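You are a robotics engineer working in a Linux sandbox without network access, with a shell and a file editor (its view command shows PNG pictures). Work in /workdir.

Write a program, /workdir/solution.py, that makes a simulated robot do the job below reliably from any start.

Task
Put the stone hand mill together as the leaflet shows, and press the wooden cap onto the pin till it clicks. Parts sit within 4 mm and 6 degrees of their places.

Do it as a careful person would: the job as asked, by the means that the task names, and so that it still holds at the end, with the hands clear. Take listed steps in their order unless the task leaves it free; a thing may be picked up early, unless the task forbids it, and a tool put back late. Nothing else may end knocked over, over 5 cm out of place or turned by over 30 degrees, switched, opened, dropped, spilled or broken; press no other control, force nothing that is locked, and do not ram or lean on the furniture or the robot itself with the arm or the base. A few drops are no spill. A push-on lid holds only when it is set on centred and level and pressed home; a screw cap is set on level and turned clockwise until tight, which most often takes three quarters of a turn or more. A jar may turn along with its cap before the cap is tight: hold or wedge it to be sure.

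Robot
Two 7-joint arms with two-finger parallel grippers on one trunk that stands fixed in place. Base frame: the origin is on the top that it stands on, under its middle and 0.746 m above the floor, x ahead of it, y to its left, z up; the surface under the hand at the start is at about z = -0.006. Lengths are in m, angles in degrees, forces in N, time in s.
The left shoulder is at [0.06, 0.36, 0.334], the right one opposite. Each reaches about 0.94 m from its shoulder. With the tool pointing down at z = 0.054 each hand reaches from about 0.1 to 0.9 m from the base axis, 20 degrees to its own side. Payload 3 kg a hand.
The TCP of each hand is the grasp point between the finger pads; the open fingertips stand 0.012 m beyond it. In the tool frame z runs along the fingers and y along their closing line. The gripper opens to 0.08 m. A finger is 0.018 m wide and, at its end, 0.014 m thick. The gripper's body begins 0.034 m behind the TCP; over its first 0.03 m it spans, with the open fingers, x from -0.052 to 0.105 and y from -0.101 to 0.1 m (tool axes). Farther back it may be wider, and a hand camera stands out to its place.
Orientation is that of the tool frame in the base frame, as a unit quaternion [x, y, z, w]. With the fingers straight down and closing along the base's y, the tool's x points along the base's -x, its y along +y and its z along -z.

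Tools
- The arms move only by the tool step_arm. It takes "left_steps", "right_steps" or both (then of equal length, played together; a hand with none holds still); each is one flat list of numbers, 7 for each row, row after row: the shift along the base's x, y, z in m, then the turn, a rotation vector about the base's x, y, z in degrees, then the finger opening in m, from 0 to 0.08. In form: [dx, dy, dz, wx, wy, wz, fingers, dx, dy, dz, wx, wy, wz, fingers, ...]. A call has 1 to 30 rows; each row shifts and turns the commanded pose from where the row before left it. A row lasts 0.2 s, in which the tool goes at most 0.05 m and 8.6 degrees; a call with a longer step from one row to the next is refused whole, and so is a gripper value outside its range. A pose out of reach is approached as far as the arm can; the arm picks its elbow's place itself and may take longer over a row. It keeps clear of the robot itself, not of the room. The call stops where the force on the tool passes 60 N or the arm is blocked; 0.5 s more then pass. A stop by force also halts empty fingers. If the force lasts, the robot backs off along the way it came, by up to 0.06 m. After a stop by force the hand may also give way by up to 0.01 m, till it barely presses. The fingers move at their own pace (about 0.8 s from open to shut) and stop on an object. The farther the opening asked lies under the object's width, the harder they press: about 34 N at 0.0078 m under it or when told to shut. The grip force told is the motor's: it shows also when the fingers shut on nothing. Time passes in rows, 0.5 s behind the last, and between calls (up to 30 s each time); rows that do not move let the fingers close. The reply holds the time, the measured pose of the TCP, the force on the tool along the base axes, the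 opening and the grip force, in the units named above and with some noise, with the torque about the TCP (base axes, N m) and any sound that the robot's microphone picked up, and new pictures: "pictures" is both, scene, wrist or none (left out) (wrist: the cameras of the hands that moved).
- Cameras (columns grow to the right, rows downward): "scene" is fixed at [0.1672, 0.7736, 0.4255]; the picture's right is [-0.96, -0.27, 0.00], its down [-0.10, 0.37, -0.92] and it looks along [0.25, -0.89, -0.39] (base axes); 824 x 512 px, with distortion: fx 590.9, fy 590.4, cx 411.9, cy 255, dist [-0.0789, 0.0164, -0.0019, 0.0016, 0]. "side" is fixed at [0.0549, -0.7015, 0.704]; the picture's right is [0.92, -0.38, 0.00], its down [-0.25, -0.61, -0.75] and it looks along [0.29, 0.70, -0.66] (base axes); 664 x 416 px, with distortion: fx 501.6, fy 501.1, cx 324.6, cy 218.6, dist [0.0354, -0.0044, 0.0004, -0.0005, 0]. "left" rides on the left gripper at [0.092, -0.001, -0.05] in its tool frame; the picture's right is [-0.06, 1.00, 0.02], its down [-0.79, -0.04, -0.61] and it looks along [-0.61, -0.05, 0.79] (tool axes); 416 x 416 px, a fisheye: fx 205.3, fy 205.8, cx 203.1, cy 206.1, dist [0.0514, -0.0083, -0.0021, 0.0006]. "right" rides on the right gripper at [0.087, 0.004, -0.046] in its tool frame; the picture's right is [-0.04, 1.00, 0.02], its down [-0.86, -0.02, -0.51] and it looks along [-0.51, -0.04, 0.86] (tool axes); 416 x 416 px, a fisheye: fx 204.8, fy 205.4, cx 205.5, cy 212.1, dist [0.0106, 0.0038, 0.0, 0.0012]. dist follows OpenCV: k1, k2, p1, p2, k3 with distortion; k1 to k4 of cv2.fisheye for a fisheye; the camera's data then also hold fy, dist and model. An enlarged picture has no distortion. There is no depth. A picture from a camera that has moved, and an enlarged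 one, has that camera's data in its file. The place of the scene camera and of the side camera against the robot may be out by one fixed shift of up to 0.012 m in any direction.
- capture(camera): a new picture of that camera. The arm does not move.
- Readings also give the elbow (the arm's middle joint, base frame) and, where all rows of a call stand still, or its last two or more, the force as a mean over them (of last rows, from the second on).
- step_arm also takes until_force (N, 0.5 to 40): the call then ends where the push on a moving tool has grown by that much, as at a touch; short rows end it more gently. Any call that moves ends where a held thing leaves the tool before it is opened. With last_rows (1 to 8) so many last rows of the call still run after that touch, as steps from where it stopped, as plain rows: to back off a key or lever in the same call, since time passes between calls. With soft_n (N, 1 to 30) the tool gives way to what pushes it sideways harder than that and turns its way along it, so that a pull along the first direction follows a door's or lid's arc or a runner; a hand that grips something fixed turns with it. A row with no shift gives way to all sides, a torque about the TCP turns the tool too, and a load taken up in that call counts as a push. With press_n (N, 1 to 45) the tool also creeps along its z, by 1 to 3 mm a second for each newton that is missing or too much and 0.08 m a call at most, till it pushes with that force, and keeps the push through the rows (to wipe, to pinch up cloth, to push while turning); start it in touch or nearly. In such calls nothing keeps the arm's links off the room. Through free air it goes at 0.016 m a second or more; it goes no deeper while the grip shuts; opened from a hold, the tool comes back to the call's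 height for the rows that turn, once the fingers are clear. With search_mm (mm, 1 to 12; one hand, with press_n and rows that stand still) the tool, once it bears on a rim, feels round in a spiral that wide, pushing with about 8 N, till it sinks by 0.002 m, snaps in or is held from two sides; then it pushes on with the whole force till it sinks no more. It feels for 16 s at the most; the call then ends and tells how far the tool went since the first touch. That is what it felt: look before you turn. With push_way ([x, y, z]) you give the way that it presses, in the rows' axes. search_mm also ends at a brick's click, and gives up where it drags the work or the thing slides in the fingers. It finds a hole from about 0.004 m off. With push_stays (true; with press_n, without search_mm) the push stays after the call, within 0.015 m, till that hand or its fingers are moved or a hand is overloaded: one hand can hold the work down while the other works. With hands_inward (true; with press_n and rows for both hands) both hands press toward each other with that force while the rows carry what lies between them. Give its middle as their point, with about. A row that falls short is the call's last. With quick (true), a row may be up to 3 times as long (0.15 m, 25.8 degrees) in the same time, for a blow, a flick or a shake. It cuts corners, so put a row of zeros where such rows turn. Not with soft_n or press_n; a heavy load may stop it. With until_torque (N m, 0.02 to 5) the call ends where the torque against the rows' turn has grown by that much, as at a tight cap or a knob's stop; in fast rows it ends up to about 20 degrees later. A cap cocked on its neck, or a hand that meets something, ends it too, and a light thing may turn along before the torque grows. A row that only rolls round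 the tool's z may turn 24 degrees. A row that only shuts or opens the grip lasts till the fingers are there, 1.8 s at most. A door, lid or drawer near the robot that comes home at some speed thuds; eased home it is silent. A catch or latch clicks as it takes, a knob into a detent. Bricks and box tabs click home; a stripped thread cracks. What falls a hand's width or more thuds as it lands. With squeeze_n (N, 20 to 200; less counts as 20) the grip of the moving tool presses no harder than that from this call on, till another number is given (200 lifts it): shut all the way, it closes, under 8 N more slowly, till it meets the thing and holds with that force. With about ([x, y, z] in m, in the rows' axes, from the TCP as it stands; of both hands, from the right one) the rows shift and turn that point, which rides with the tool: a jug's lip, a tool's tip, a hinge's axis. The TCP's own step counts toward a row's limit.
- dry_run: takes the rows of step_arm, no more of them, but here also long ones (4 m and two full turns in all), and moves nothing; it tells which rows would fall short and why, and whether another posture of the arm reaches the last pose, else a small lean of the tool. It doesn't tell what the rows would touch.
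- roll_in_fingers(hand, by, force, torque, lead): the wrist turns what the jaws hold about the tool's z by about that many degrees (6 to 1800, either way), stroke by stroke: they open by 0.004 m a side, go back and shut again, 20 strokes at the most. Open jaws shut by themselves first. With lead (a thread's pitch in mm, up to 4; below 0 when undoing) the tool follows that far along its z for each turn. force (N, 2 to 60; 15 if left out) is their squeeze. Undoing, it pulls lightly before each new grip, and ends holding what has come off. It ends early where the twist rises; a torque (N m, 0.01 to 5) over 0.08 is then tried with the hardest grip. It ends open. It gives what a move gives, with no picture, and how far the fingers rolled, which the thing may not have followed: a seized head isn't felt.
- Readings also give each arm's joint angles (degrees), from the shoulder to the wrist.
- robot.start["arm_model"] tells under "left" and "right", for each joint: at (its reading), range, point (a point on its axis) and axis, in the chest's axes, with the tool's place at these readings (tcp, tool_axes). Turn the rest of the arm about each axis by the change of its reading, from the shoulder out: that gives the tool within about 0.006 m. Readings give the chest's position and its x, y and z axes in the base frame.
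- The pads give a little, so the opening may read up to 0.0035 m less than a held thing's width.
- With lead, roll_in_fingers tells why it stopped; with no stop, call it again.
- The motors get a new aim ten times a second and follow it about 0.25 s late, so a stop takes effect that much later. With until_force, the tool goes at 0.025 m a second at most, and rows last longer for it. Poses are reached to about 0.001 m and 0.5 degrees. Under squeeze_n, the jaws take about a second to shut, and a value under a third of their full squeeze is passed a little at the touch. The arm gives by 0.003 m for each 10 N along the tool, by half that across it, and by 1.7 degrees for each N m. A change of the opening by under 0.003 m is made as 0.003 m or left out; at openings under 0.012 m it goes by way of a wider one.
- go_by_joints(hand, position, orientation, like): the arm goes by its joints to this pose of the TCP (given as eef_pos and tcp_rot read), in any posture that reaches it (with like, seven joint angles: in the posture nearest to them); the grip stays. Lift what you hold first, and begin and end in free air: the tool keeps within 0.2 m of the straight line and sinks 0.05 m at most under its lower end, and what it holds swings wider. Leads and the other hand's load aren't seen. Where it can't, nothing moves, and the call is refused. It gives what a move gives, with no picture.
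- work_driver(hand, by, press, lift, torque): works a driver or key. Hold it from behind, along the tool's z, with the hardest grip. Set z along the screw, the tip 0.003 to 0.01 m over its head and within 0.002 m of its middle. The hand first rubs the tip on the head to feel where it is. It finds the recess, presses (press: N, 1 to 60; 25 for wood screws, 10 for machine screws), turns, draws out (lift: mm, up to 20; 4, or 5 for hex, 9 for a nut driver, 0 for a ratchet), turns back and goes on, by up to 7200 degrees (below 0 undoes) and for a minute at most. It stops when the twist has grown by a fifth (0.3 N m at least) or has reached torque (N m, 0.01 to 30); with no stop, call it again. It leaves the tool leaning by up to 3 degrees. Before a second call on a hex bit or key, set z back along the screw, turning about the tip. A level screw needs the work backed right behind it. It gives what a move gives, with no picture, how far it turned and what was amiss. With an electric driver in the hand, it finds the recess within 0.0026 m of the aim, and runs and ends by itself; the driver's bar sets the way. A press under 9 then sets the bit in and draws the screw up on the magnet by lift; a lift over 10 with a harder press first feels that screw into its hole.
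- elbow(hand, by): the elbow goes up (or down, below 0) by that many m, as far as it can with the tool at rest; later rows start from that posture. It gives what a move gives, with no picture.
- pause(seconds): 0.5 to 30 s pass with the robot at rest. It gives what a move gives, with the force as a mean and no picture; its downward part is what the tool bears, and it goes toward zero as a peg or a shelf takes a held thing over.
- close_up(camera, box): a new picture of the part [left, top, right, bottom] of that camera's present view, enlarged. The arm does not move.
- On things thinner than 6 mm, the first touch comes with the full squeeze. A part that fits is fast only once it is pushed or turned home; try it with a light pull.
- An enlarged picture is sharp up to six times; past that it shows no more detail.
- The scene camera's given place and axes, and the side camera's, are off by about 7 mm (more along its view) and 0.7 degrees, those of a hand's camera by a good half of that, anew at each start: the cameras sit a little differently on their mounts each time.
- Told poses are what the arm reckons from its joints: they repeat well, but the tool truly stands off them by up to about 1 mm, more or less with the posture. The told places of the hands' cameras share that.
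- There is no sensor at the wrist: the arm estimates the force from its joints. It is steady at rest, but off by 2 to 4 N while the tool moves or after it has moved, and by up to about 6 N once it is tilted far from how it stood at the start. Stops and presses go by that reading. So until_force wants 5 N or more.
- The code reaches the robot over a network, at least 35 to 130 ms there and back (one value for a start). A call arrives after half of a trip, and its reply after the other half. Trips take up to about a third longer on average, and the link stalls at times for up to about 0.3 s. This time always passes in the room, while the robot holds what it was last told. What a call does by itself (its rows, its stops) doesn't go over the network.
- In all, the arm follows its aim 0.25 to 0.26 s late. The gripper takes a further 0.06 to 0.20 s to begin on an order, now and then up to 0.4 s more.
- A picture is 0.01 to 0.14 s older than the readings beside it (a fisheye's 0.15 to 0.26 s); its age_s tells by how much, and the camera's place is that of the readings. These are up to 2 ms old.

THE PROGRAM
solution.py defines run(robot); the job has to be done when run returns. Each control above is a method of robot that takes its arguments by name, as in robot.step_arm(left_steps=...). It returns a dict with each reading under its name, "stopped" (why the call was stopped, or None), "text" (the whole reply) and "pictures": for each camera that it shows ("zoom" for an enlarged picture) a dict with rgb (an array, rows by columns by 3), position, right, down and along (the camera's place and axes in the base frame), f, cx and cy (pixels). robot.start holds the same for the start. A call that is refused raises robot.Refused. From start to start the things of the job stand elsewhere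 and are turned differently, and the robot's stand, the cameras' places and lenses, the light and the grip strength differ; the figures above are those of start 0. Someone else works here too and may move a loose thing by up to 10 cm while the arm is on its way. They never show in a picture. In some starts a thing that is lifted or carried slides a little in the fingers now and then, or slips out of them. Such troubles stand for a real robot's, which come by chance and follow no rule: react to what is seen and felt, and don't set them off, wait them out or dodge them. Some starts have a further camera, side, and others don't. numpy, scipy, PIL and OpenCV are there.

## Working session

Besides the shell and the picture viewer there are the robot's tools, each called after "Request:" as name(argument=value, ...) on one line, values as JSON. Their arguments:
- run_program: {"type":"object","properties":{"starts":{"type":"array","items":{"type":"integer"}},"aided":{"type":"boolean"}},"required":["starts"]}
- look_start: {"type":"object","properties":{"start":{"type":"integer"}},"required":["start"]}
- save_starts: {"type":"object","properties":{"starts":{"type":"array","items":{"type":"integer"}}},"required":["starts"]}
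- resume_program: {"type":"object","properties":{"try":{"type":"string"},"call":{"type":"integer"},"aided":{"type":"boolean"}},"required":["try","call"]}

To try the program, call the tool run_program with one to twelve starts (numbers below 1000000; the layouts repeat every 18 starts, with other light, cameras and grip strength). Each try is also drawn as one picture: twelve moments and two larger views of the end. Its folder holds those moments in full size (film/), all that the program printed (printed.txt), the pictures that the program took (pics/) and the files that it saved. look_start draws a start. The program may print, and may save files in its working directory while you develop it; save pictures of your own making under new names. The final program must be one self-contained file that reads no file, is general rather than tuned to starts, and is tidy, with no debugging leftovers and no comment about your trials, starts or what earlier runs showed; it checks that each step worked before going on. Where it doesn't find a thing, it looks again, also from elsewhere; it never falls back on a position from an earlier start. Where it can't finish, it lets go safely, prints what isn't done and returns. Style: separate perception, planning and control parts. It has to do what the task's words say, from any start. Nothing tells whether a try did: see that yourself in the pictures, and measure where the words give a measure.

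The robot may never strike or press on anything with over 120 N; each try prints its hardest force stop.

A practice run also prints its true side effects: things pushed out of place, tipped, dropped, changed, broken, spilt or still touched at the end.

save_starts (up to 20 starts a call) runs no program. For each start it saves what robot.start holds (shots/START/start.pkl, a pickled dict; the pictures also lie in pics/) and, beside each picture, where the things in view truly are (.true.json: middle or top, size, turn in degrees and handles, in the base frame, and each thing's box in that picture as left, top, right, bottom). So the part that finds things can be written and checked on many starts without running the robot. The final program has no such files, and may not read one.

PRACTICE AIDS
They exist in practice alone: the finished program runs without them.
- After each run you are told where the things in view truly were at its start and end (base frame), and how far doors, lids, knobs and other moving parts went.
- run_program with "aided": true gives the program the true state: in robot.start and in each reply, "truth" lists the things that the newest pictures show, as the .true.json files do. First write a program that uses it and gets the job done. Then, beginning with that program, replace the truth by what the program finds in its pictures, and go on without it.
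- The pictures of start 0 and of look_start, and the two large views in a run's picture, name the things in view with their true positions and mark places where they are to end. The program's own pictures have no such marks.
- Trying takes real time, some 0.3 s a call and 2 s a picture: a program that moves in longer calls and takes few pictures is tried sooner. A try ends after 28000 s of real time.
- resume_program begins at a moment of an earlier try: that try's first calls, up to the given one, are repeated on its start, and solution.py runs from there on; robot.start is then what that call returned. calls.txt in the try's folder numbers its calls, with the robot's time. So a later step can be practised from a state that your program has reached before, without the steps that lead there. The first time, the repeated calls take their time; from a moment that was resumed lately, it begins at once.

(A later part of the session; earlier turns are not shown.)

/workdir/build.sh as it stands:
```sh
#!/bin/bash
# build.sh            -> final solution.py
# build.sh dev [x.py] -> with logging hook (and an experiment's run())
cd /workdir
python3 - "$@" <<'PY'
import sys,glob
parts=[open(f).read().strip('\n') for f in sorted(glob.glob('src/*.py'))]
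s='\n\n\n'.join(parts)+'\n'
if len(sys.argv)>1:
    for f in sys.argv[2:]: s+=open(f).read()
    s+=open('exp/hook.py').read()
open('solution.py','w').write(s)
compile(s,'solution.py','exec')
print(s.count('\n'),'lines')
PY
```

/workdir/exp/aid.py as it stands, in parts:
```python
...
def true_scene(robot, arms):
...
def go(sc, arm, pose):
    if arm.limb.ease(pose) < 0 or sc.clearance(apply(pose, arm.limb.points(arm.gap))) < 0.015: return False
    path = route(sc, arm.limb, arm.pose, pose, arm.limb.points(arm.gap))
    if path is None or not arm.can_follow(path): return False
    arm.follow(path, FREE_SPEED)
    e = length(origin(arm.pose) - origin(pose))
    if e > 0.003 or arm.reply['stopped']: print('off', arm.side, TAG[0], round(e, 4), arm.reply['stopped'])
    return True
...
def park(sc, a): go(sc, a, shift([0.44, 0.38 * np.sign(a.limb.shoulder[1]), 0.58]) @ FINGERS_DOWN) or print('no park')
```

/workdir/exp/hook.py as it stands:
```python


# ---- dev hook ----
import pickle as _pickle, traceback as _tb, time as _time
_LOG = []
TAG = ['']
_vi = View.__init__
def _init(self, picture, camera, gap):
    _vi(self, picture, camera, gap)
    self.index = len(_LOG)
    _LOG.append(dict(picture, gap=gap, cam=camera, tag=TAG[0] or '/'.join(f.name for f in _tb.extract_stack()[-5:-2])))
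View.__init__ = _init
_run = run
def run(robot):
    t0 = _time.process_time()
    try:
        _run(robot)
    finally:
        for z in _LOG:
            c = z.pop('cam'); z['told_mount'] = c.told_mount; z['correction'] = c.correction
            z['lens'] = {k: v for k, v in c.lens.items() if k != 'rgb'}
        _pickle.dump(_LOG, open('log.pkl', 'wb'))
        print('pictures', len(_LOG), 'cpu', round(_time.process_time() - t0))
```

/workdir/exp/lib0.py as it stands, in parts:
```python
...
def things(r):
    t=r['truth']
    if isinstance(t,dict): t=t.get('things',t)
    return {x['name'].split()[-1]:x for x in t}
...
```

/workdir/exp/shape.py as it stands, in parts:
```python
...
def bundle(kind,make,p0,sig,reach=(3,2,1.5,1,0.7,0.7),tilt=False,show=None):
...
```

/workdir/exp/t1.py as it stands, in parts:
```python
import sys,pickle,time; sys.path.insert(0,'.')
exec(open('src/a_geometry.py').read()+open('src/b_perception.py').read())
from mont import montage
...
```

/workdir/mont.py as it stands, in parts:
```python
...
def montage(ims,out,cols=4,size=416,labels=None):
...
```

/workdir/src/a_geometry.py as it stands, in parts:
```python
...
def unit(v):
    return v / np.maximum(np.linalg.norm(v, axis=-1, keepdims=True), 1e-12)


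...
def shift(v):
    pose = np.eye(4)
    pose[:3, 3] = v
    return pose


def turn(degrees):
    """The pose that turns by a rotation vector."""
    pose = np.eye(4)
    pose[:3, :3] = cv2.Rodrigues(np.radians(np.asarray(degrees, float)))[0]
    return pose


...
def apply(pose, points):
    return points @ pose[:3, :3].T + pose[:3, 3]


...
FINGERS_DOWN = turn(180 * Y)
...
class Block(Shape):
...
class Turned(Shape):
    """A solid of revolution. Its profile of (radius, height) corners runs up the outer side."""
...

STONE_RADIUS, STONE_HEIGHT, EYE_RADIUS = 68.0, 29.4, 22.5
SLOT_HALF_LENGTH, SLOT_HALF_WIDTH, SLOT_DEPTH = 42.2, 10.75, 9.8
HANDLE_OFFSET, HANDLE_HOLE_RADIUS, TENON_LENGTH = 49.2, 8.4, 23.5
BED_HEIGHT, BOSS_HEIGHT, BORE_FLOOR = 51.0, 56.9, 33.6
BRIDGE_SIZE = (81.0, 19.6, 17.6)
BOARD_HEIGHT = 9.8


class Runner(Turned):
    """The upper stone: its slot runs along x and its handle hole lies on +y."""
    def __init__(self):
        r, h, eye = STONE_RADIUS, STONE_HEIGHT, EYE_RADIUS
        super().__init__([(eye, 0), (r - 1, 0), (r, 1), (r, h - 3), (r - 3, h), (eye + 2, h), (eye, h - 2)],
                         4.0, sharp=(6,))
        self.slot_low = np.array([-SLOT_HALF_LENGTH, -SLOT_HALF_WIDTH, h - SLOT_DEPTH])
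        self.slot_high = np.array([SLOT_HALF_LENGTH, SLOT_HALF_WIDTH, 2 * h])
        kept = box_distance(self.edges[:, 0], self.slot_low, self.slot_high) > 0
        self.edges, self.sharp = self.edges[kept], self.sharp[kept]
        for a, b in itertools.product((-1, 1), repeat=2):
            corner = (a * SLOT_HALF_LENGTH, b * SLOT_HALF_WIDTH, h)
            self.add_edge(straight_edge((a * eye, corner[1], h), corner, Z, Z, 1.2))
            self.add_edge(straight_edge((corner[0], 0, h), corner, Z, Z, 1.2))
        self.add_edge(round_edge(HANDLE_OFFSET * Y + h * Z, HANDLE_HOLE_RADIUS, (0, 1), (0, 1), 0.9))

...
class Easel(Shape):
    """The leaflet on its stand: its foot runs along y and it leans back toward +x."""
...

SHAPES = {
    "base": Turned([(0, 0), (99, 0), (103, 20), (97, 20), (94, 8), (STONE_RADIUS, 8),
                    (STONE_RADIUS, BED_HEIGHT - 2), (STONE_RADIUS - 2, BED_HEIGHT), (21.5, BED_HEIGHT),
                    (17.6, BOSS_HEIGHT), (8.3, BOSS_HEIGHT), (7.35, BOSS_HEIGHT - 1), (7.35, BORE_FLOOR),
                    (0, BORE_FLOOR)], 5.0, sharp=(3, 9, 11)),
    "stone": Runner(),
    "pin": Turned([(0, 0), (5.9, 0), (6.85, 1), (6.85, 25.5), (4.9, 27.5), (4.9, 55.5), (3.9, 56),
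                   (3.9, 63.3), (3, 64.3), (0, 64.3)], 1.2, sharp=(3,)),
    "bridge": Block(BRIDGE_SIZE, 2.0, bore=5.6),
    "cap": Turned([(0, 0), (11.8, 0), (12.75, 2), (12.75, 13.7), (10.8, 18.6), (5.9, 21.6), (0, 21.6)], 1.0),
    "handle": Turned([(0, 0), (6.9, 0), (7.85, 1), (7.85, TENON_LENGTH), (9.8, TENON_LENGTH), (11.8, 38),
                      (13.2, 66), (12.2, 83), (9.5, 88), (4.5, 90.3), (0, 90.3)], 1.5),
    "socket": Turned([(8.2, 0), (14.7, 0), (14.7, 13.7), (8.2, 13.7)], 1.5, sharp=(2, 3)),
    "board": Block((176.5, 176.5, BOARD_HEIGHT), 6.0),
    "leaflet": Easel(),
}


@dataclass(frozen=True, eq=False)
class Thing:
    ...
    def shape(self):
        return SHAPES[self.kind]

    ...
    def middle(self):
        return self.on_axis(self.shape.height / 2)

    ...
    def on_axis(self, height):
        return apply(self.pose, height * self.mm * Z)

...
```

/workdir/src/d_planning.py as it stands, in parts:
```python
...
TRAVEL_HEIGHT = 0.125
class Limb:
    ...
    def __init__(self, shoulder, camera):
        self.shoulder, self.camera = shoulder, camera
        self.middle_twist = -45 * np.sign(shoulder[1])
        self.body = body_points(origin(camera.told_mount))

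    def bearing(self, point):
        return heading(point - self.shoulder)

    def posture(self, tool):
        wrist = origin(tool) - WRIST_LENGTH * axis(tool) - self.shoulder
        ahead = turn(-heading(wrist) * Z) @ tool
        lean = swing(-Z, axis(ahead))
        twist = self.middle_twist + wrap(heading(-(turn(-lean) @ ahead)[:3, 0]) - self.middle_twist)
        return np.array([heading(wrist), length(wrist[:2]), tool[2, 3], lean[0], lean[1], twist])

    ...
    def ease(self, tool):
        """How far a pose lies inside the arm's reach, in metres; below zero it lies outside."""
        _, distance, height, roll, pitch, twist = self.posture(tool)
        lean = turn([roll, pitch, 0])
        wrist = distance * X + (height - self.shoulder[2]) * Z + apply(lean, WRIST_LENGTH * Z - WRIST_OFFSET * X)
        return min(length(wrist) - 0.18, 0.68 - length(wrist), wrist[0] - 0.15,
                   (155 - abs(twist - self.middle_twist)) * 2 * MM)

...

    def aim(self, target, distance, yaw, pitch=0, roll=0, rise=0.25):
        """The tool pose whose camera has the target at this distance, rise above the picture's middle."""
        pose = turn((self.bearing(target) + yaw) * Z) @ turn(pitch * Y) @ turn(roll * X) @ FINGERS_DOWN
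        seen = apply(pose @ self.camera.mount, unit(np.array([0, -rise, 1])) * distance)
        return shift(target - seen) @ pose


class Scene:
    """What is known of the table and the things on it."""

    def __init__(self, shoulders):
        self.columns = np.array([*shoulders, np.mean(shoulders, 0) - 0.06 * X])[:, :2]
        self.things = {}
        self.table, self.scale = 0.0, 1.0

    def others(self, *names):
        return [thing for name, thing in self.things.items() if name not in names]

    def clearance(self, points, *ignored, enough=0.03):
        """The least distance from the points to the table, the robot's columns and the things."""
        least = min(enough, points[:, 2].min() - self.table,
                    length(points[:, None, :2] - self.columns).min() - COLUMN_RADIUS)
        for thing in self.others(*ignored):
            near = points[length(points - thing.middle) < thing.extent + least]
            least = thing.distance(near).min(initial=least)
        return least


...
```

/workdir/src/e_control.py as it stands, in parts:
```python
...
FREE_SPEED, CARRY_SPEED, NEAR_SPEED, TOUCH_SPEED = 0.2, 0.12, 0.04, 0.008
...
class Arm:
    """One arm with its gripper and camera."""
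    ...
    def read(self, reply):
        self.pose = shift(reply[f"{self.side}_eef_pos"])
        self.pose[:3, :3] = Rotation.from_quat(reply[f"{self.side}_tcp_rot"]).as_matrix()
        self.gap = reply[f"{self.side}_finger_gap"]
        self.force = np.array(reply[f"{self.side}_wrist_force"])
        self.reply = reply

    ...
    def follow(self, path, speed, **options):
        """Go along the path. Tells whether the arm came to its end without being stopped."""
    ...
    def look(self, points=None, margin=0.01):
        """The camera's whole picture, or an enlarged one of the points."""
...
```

View /workdir/tmp/m.png

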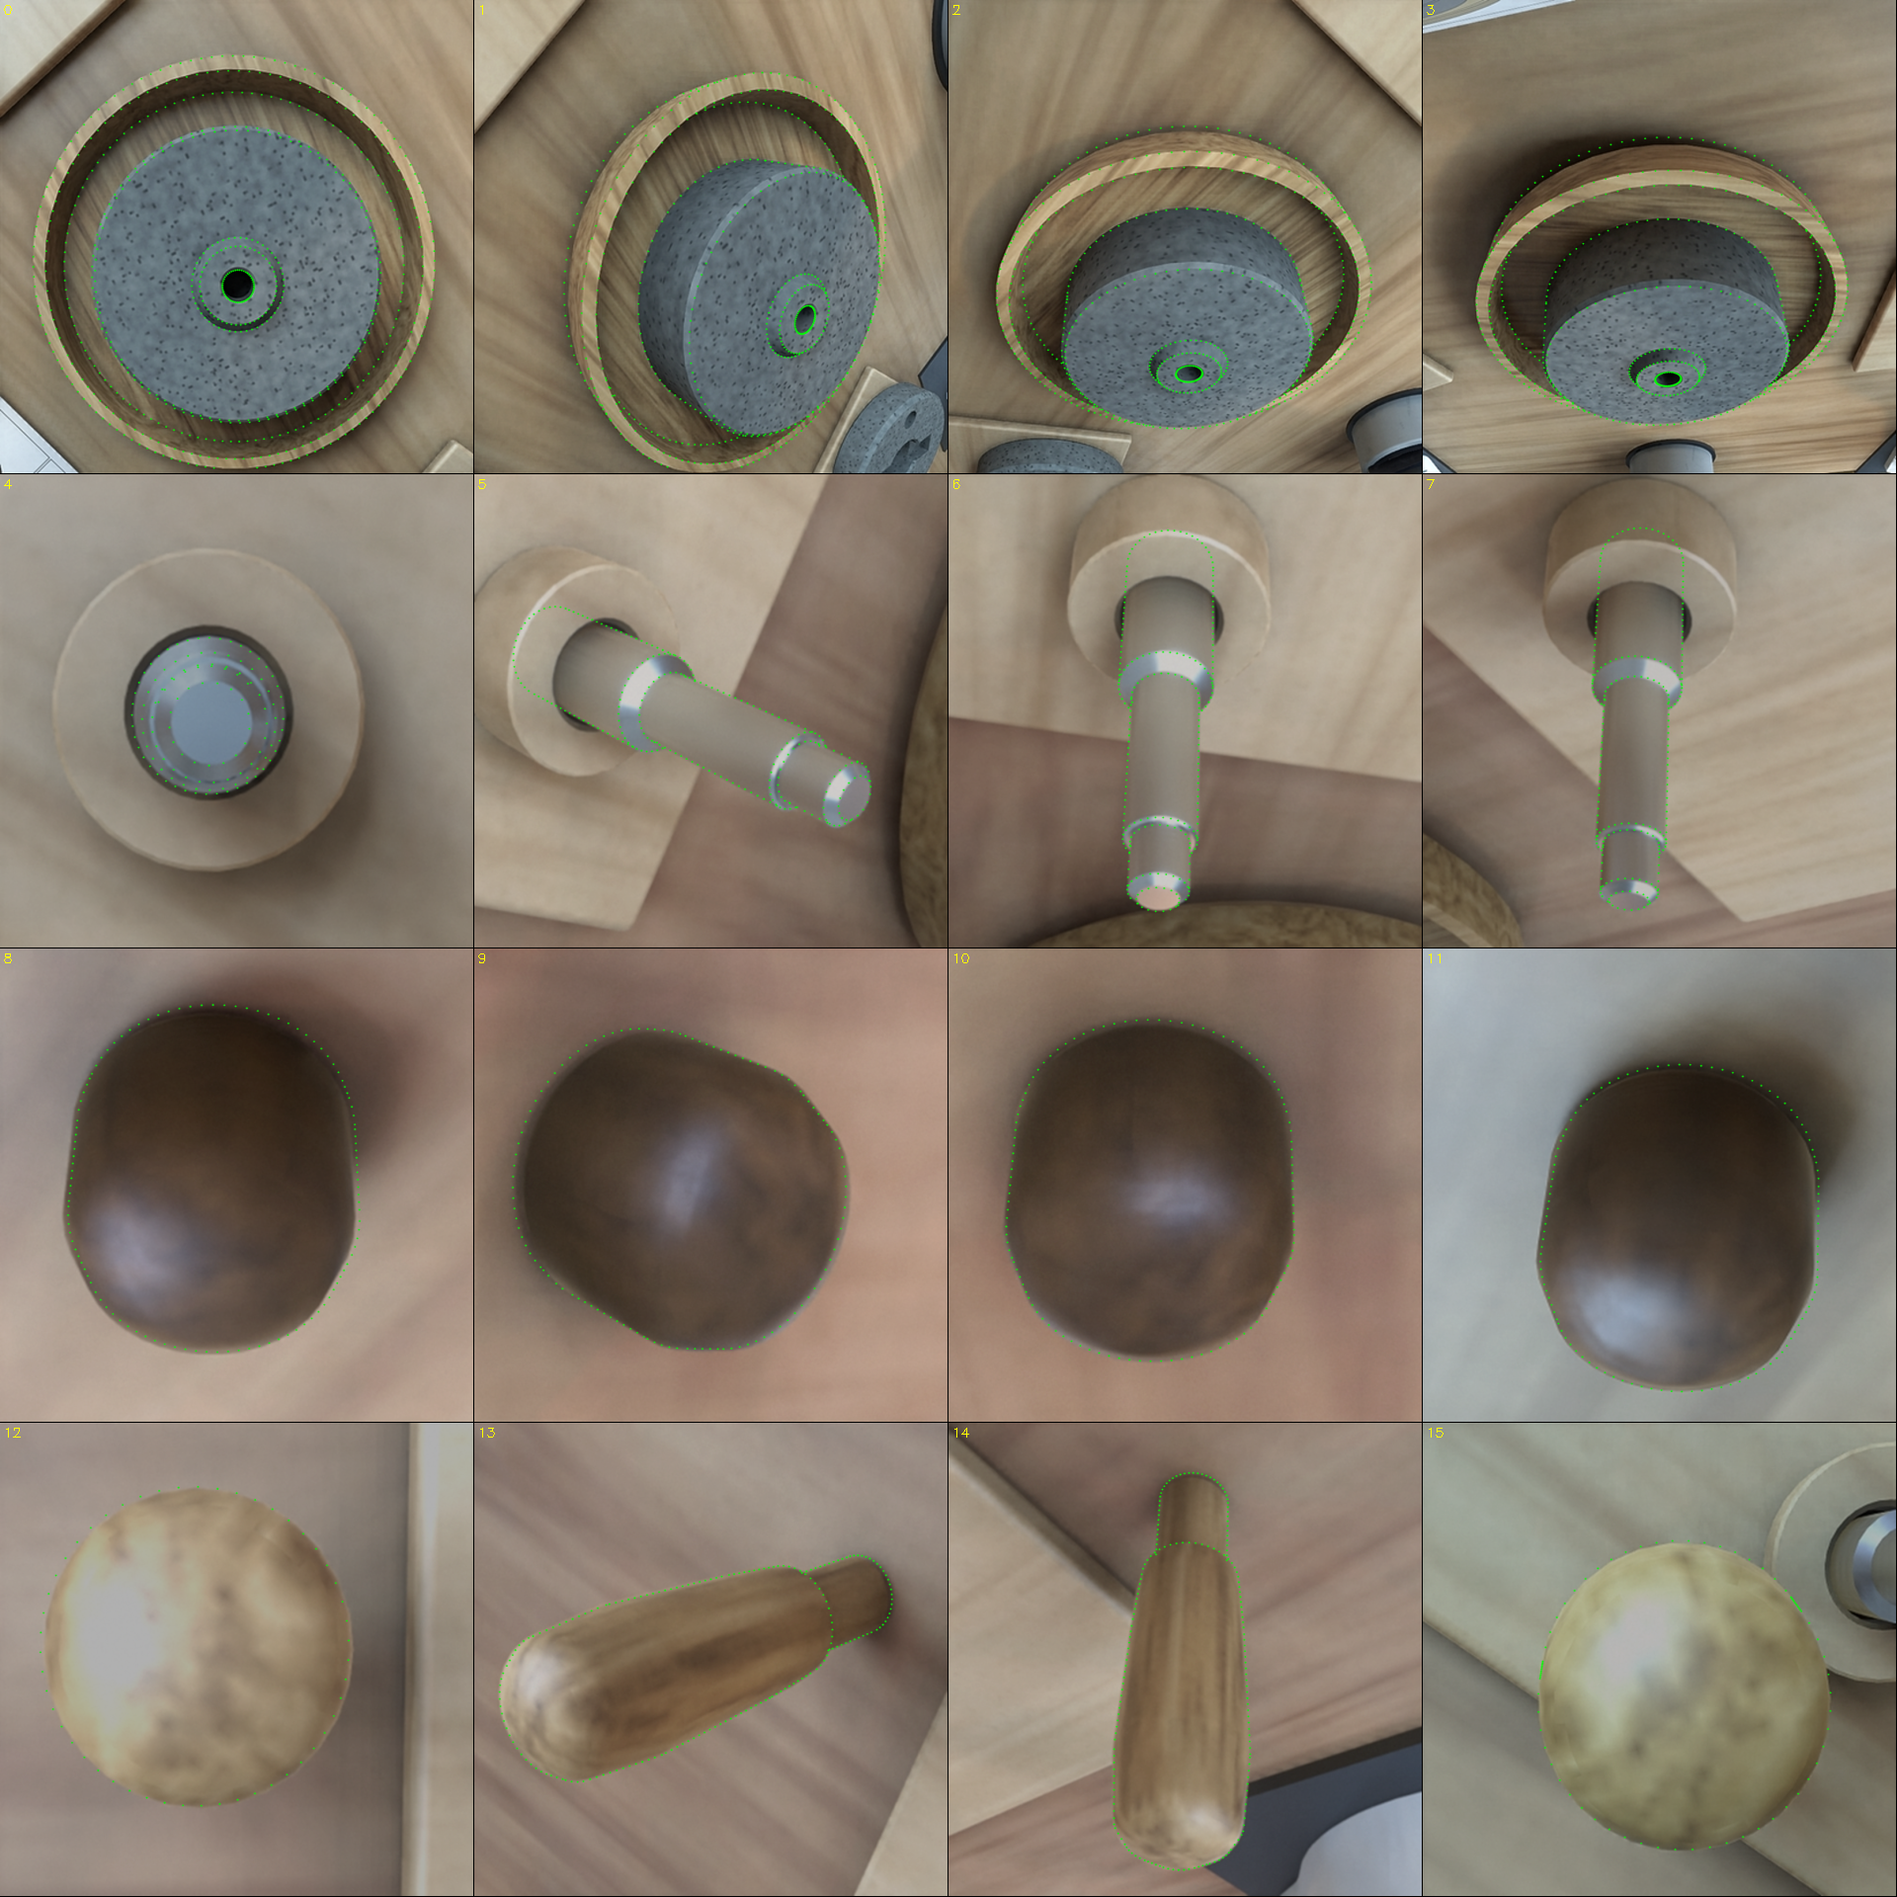

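```bash
cd /workdir && cat > exp/shape2.py <<'EOF'
__name__='x'
exec(open('exp/shape.py').read())
out=[]
out+=bundle('base',lambda p:Turned([(0,0),(p[0],0),(p[1],p[2]),(105,28),(99,28),(94,12),(70,12),(70,50),(68,52),(p[3],52),(p[4],58),(p[5],58),(7.5,p[6]),(7.5,34.3),(0,34.3)],5.0,sharp=(3,4,5,6,7,8,9,10,12)),[94,100,10,22,18,8.5,57],3,reach=(4,3,2,1.5,1,1,.7))[-4:]
def runner(p):
    global SLOT_HALF_LENGTH,SLOT_HALF_WIDTH,HANDLE_OFFSET,HANDLE_HOLE_RADIUS
    SLOT_HALF_LENGTH,SLOT_HALF_WIDTH,HANDLE_OFFSET,HANDLE_HOLE_RADIUS=p[:4]
    init=Turned.__init__
    Turned.__init__=lambda s,prof,sp,sharp: init(s,[(p[9],0),(p[4],0),(p[5],2),(p[5],p[6]),(p[7],30),(p[8],30),(p[9],p[10])],sp,(3,4,5,6))
    r=Runner(); Turned.__init__=init; return r
out+=bundle('stone',runner,[43,11,50,8.6,69,70,27,67,25,23,28],1.5)[1:5]
out+=bundle('bridge',lambda p:Block(tuple(p[:3]),2.0,p[3]),[83,20,18,5.7],1)[:8:2]
out+=bundle('handle',lambda p:Turned([(0,0),(7,0),(8,p[0]),(8,24),(p[1],24),(p[2],p[3]),(p[4],p[5]),(p[6],p[7]),(p[8],p[9]),(0,92)],1.5),[1,10.5,12,39,13.5,70,12,86,7,91.5],2.5)[1:5]
montage(out,'tmp/m.png',4,440)
EOF
python3 exp/shape2.py
```

```text
18 6 0.04492098327876306 [2.2334 0.3749 7.177 ] [0.2633 0.3933 0.1041]
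9 7 0.048762856012451936 [-1.1238 -2.3861 -2.2253] [ 0.0871 -0.1166 -0.0345]
23 6 0.052252778223088464 [ 1.587  -2.6341 -1.2722] [ 0.5111  0.2721 -0.4388]
base [94.37 97.69 11.11 22.2  18.03  8.35 56.97]
   base o=[261.6  -5.1  -5.8] mid=[261.6  -5.1  22.6] yaw=-85.3 tilt=0.0 s=0.9800 score=0.69 table -6.04
   base o=[317.7  -2.8  -7. ] mid=[317.7  -2.8  24. ] yaw=-79.0 tilt=0.0 s=1.0704 score=0.65 table -6.9
   base o=[276.6  -0.2  -3.3] mid=[276.6  -0.2  27.6] yaw=-98.2 tilt=0.0 s=1.0656 score=0.69 table -3.16
stone [42.86 10.86 49.97  8.45 69.08 69.88 25.53 65.5  24.84 22.73 27.57]
   stone o=[307.1 229.3   5. ] mid=[307.1 229.3  19.7] yaw=142.9 tilt=0.0 s=0.9800 score=0.68 table -6.04
   stone o=[303.3 253.1   3.4] mid=[303.3 253.1  19.5] yaw=149.4 tilt=0.0 s=1.0704 score=0.74 table -6.9
   stone o=[249.3 266.    8.4] mid=[249.3 266.   24.4] yaw=149.4 tilt=0.0 s=1.0656 score=0.78 table -3.16
bridge [82.23 19.74 17.58  5.88]
   bridge o=[ 406.7 -368.6   -5.7] mid=[ 406.7 -368.6    3. ] yaw=-65.5 tilt=0.0 s=0.9800 score=0.86 table -6.04
   bridge o=[ 251.5 -366.1   -6.4] mid=[ 251.5 -366.1    3. ] yaw=-167.3 tilt=0.0 s=1.0704 score=0.80 table -6.9
handle [-0.09 10.58 11.86 37.44 13.37 70.47 11.96 86.29  8.04 90.37]
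   handle o=[ 266.7 -362.4   -5.4] mid=[ 266.7 -362.4   39.7] yaw=145.3 tilt=0.0 s=0.9800 score=0.79 table -6.04
   handle o=[ 393.1 -210.8    4.3] mid=[ 393.1 -210.8   53.6] yaw=-42.8 tilt=0.0 s=1.0704 score=0.72 table -6.9
   handle o=[ 420.3 -226.1   -2.9] mid=[ 420.3 -226.1   46.1] yaw=100.3 tilt=0.0 s=1.0656 score=0.77 table -3.16
```

View /workdir/tmp/m.png

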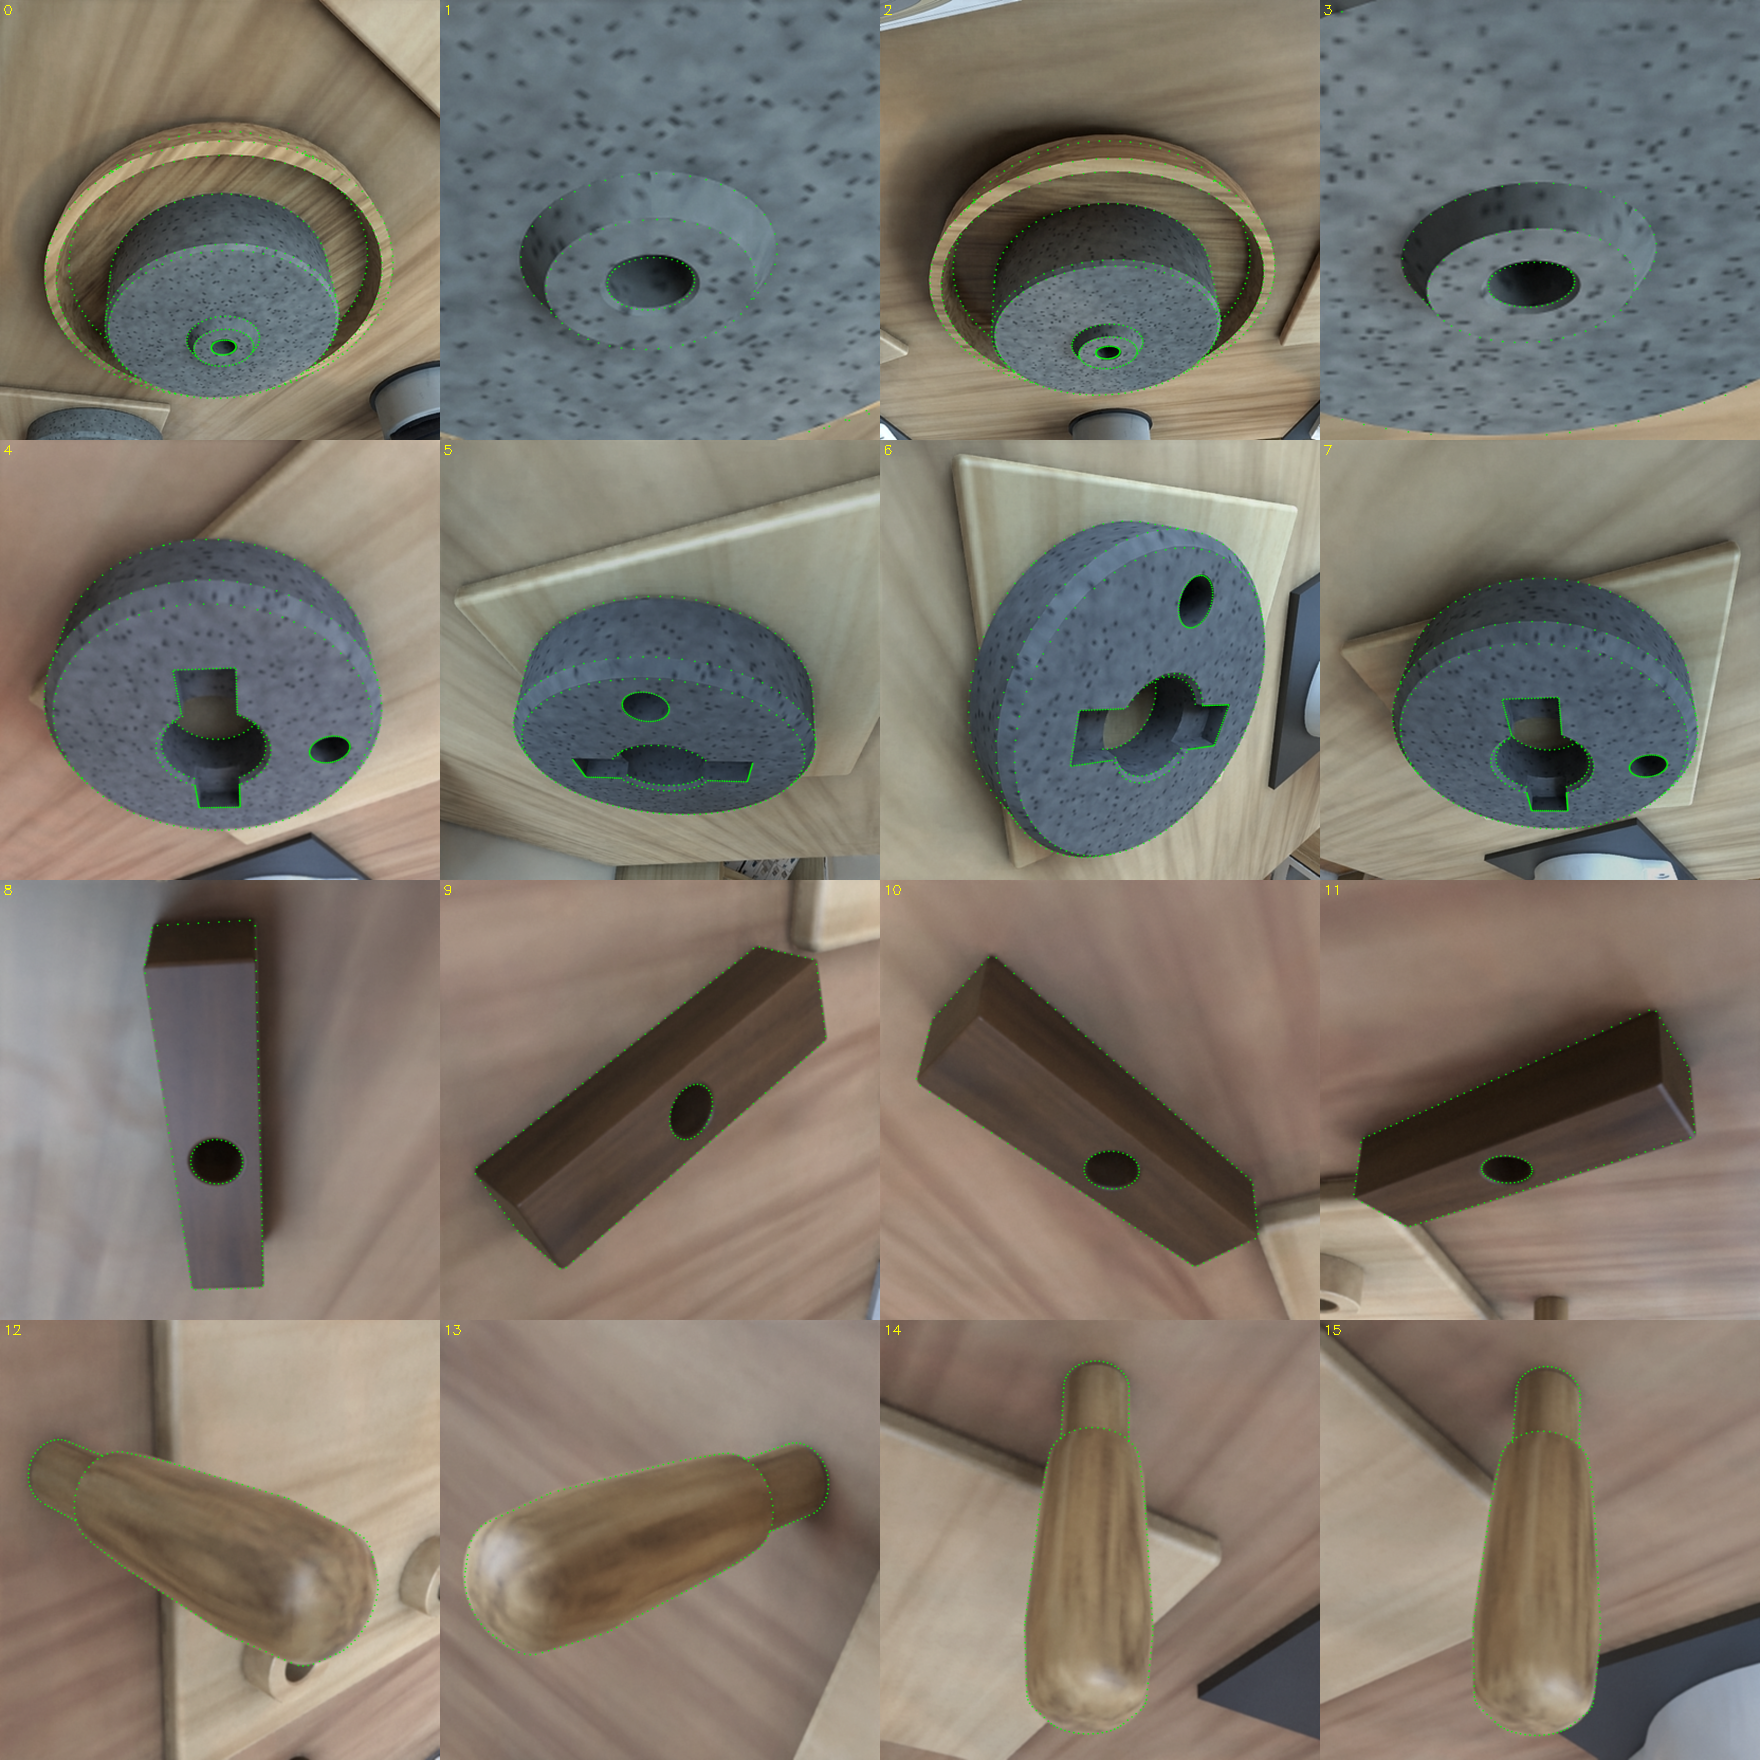

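```bash
cd /workdir && python3 - <<'EOF'
import re
s=open('src/a_geometry.py').read()
s=s.replace('''STONE_RADIUS, STONE_HEIGHT, EYE_RADIUS = 68.0, 29.4, 22.5
SLOT_HALF_LENGTH, SLOT_HALF_WIDTH, SLOT_DEPTH = 42.2, 10.75, 9.8
HANDLE_OFFSET, HANDLE_HOLE_RADIUS, TENON_LENGTH = 49.2, 8.4, 23.5
BED_HEIGHT, BOSS_HEIGHT, BORE_FLOOR = 51.0, 56.9, 33.6
BRIDGE_SIZE = (81.0, 19.6, 17.6)
BOARD_HEIGHT = 9.8
''','''STONE_RADIUS, STONE_HEIGHT, EYE_RADIUS = 69.9, 30.0, 22.8
SLOT_HALF_LENGTH, SLOT_HALF_WIDTH, SLOT_DEPTH = 42.9, 10.9, 10.0
HANDLE_OFFSET, HANDLE_HOLE_RADIUS, TENON_LENGTH = 50.0, 8.5, 24.3
TRAY_FLOOR, BORE_FLOOR, BED_HEIGHT, BOSS_HEIGHT = 12.0, 34.0, 52.0, 58.0
PIN_SHOULDER, PIN_LENGTH = 56.6, 65.6
BRIDGE_SIZE = (82.3, 19.7, 17.7)
BOARD_HEIGHT = 10.0
''')
s=s.replace('''super().__init__([(eye, 0), (r - 1, 0), (r, 1), (r, h - 3), (r - 3, h), (eye + 2, h), (eye, h - 2)],
                         4.0, sharp=(6,))''','''super().__init__([(eye, 0), (r - 0.8, 0), (r, 2), (r, h - 4.4), (r - 4.4, h), (eye + 2, h), (eye, h - 2.4)],
                         4.0, sharp=(3, 4, 6))''')
a=s.index('SHAPES = {'); b=s.index('@dataclass')
s=s[:a]+'''SHAPES = {
    "base": Turned([(0, 0), (94.4, 0), (105, 28), (99, 28), (94, TRAY_FLOOR), (STONE_RADIUS, TRAY_FLOOR),
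                    (STONE_RADIUS, BED_HEIGHT - 2), (STONE_RADIUS - 2, BED_HEIGHT), (22.2, BED_HEIGHT),
                    (18, BOSS_HEIGHT), (8.4, BOSS_HEIGHT), (7.5, BOSS_HEIGHT - 1), (7.5, BORE_FLOOR),
                    (0, BORE_FLOOR)], 5.0, sharp=(2, 3, 5, 7, 9, 11)),
    "stone": Runner(),
    "pin": Turned([(0, 0), (6, 0), (7, 1), (7, 28), (5, 30), (5, PIN_SHOULDER - 0.5), (4, PIN_SHOULDER),
                   (4, PIN_LENGTH - 1.3), (2.8, PIN_LENGTH), (0, PIN_LENGTH)], 1.2, sharp=(3, 4, 5, 7)),
    "bridge": Block(BRIDGE_SIZE, 2.0, bore=5.9),
    "cap": Turned([(0, 0), (12.5, 0), (13, 2), (13, 14), (11, 19), (6.2, 22), (0, 22)], 1.0),
    "handle": Turned([(0, 0), (7.9, 0), (7.9, TENON_LENGTH), (10.6, TENON_LENGTH), (11.9, 38), (13.4, 70),
                      (12, 86), (9.5, 89.4), (4.7, 92), (0, 92)], 1.5),
    "socket": Turned([(8.4, 0), (15, 0), (15, 14), (8.4, 14)], 1.5, sharp=(2, 3)),
    "board": Block((180.0, 180.0, BOARD_HEIGHT), 6.0),
    "leaflet": Easel(),
}


'''+s[b:]
open('src/a_geometry.py','w').write(s)
s=open('src/d_planning.py').read()
a=s.index('    def aim('); b=s.index('class Scene')
s=s[:a]+'''    def aim(self, target, distance, twist, pitch, rise):
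        """The tool pose whose camera has the target at this distance, rise above the picture's middle."""
        pose = turn(self.bearing(target) * Z) @ turn(pitch * Y) @ turn(twist * Z) @ FINGERS_DOWN
        seen = apply(pose @ self.camera.mount, unit(np.array([0, -rise, 1])) * distance)
        return shift(target - seen) @ pose


'''+s[b:]+'''

def viewpoints(scene, limb, target, distance, twist, pitch, rise):
    """Poses above the things to look at the target from; those most like the wish come first."""
    points = limb.points(0.08)
    changes = itertools.product((1, 1.2, 1.45, 1.75), range(-40, 41, 8))
    for factor, change in sorted(changes, key=lambda pair: 30 * pair[0] + abs(pair[1])):
        pose = limb.aim(target, factor * distance, twist, np.clip(pitch + change, -35, 42), rise)
        hand = apply(pose, points)
        if limb.ease(pose) > 0.01 and hand[:, 2].min() > scene.table + TRAVEL_HEIGHT and scene.clearance(hand) > 0.02:
            yield pose
'''
open('src/d_planning.py','w').write(s)
EOF
sed -i 's|/ 0.206|/ 0.21|' exp/aid.py
cat >> exp/aid.py <<'EOF'
def view_from(sc, a, *wish):
    for i, p in zip(range(4), viewpoints(sc, a.limb, *wish)):
        if go(sc, a, p):
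            e = np.array(a.reply[a.side + '_elbow']) - a.limb.shoulder
            side = (turn(-a.limb.posture(a.pose)[0] * Z)[:3, :3] @ e)[1]
            if i or abs(side) > 0.1: print(' ', TAG[0], i, round(side, 2), end=';')
            return True
    print('none', TAG[0], wish[1:])
EOF
cat > exp/e8.py <<'EOF'


def run(robot):
    L, R = Arm(robot, 'left'), Arm(robot, 'right')
    sc = true_scene(robot, (L, R))
    for a in (L, R):
        a.follow([shift((0.42 - a.pose[2, 3]) * Z) @ a.pose], FREE_SPEED)
    base = sc.things['base'].on_axis(BED_HEIGHT)
    for a, b, sg in ((L, R, 1), (R, L, -1)):
        park(sc, b)
        TAG[0] = a.side + ' over'
        for x, y in ((0.3, 0.15), (0.3, -0.1)) if sg > 0 else ():
            if view_from(sc, a, np.array([x, y, 0]), 0.42, 0, 15, 0.25): a.look()
        TAG[0] = a.side + ' cal'
        for twist, pitch, dist in [(0,0,0.25),(70*sg,0,0.16),(0,28,0.17),(0,-20,0.19),(-60*sg,0,0.16),(-120*sg,10,0.17)]:
            if view_from(sc, a, base, dist, twist, pitch, 0.25): a.look(base[None], 0.08)
        TAG[0] = a.side + ' survey'
        for x, y in ((-0.05, 0.05), (0.06, 0.05), (0.06, 0.2), (-0.05, 0.2), (-0.05, 0.35), (0.06, 0.35)):
            if view_from(sc, a, np.array([base[0] + x, base[1] + sg * y, sc.table]), 0.28, 0, 20, 0.25): a.look()
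EOF
./build.sh dev exp/aid.py exp/e8.py
```

```text
944 lines
```

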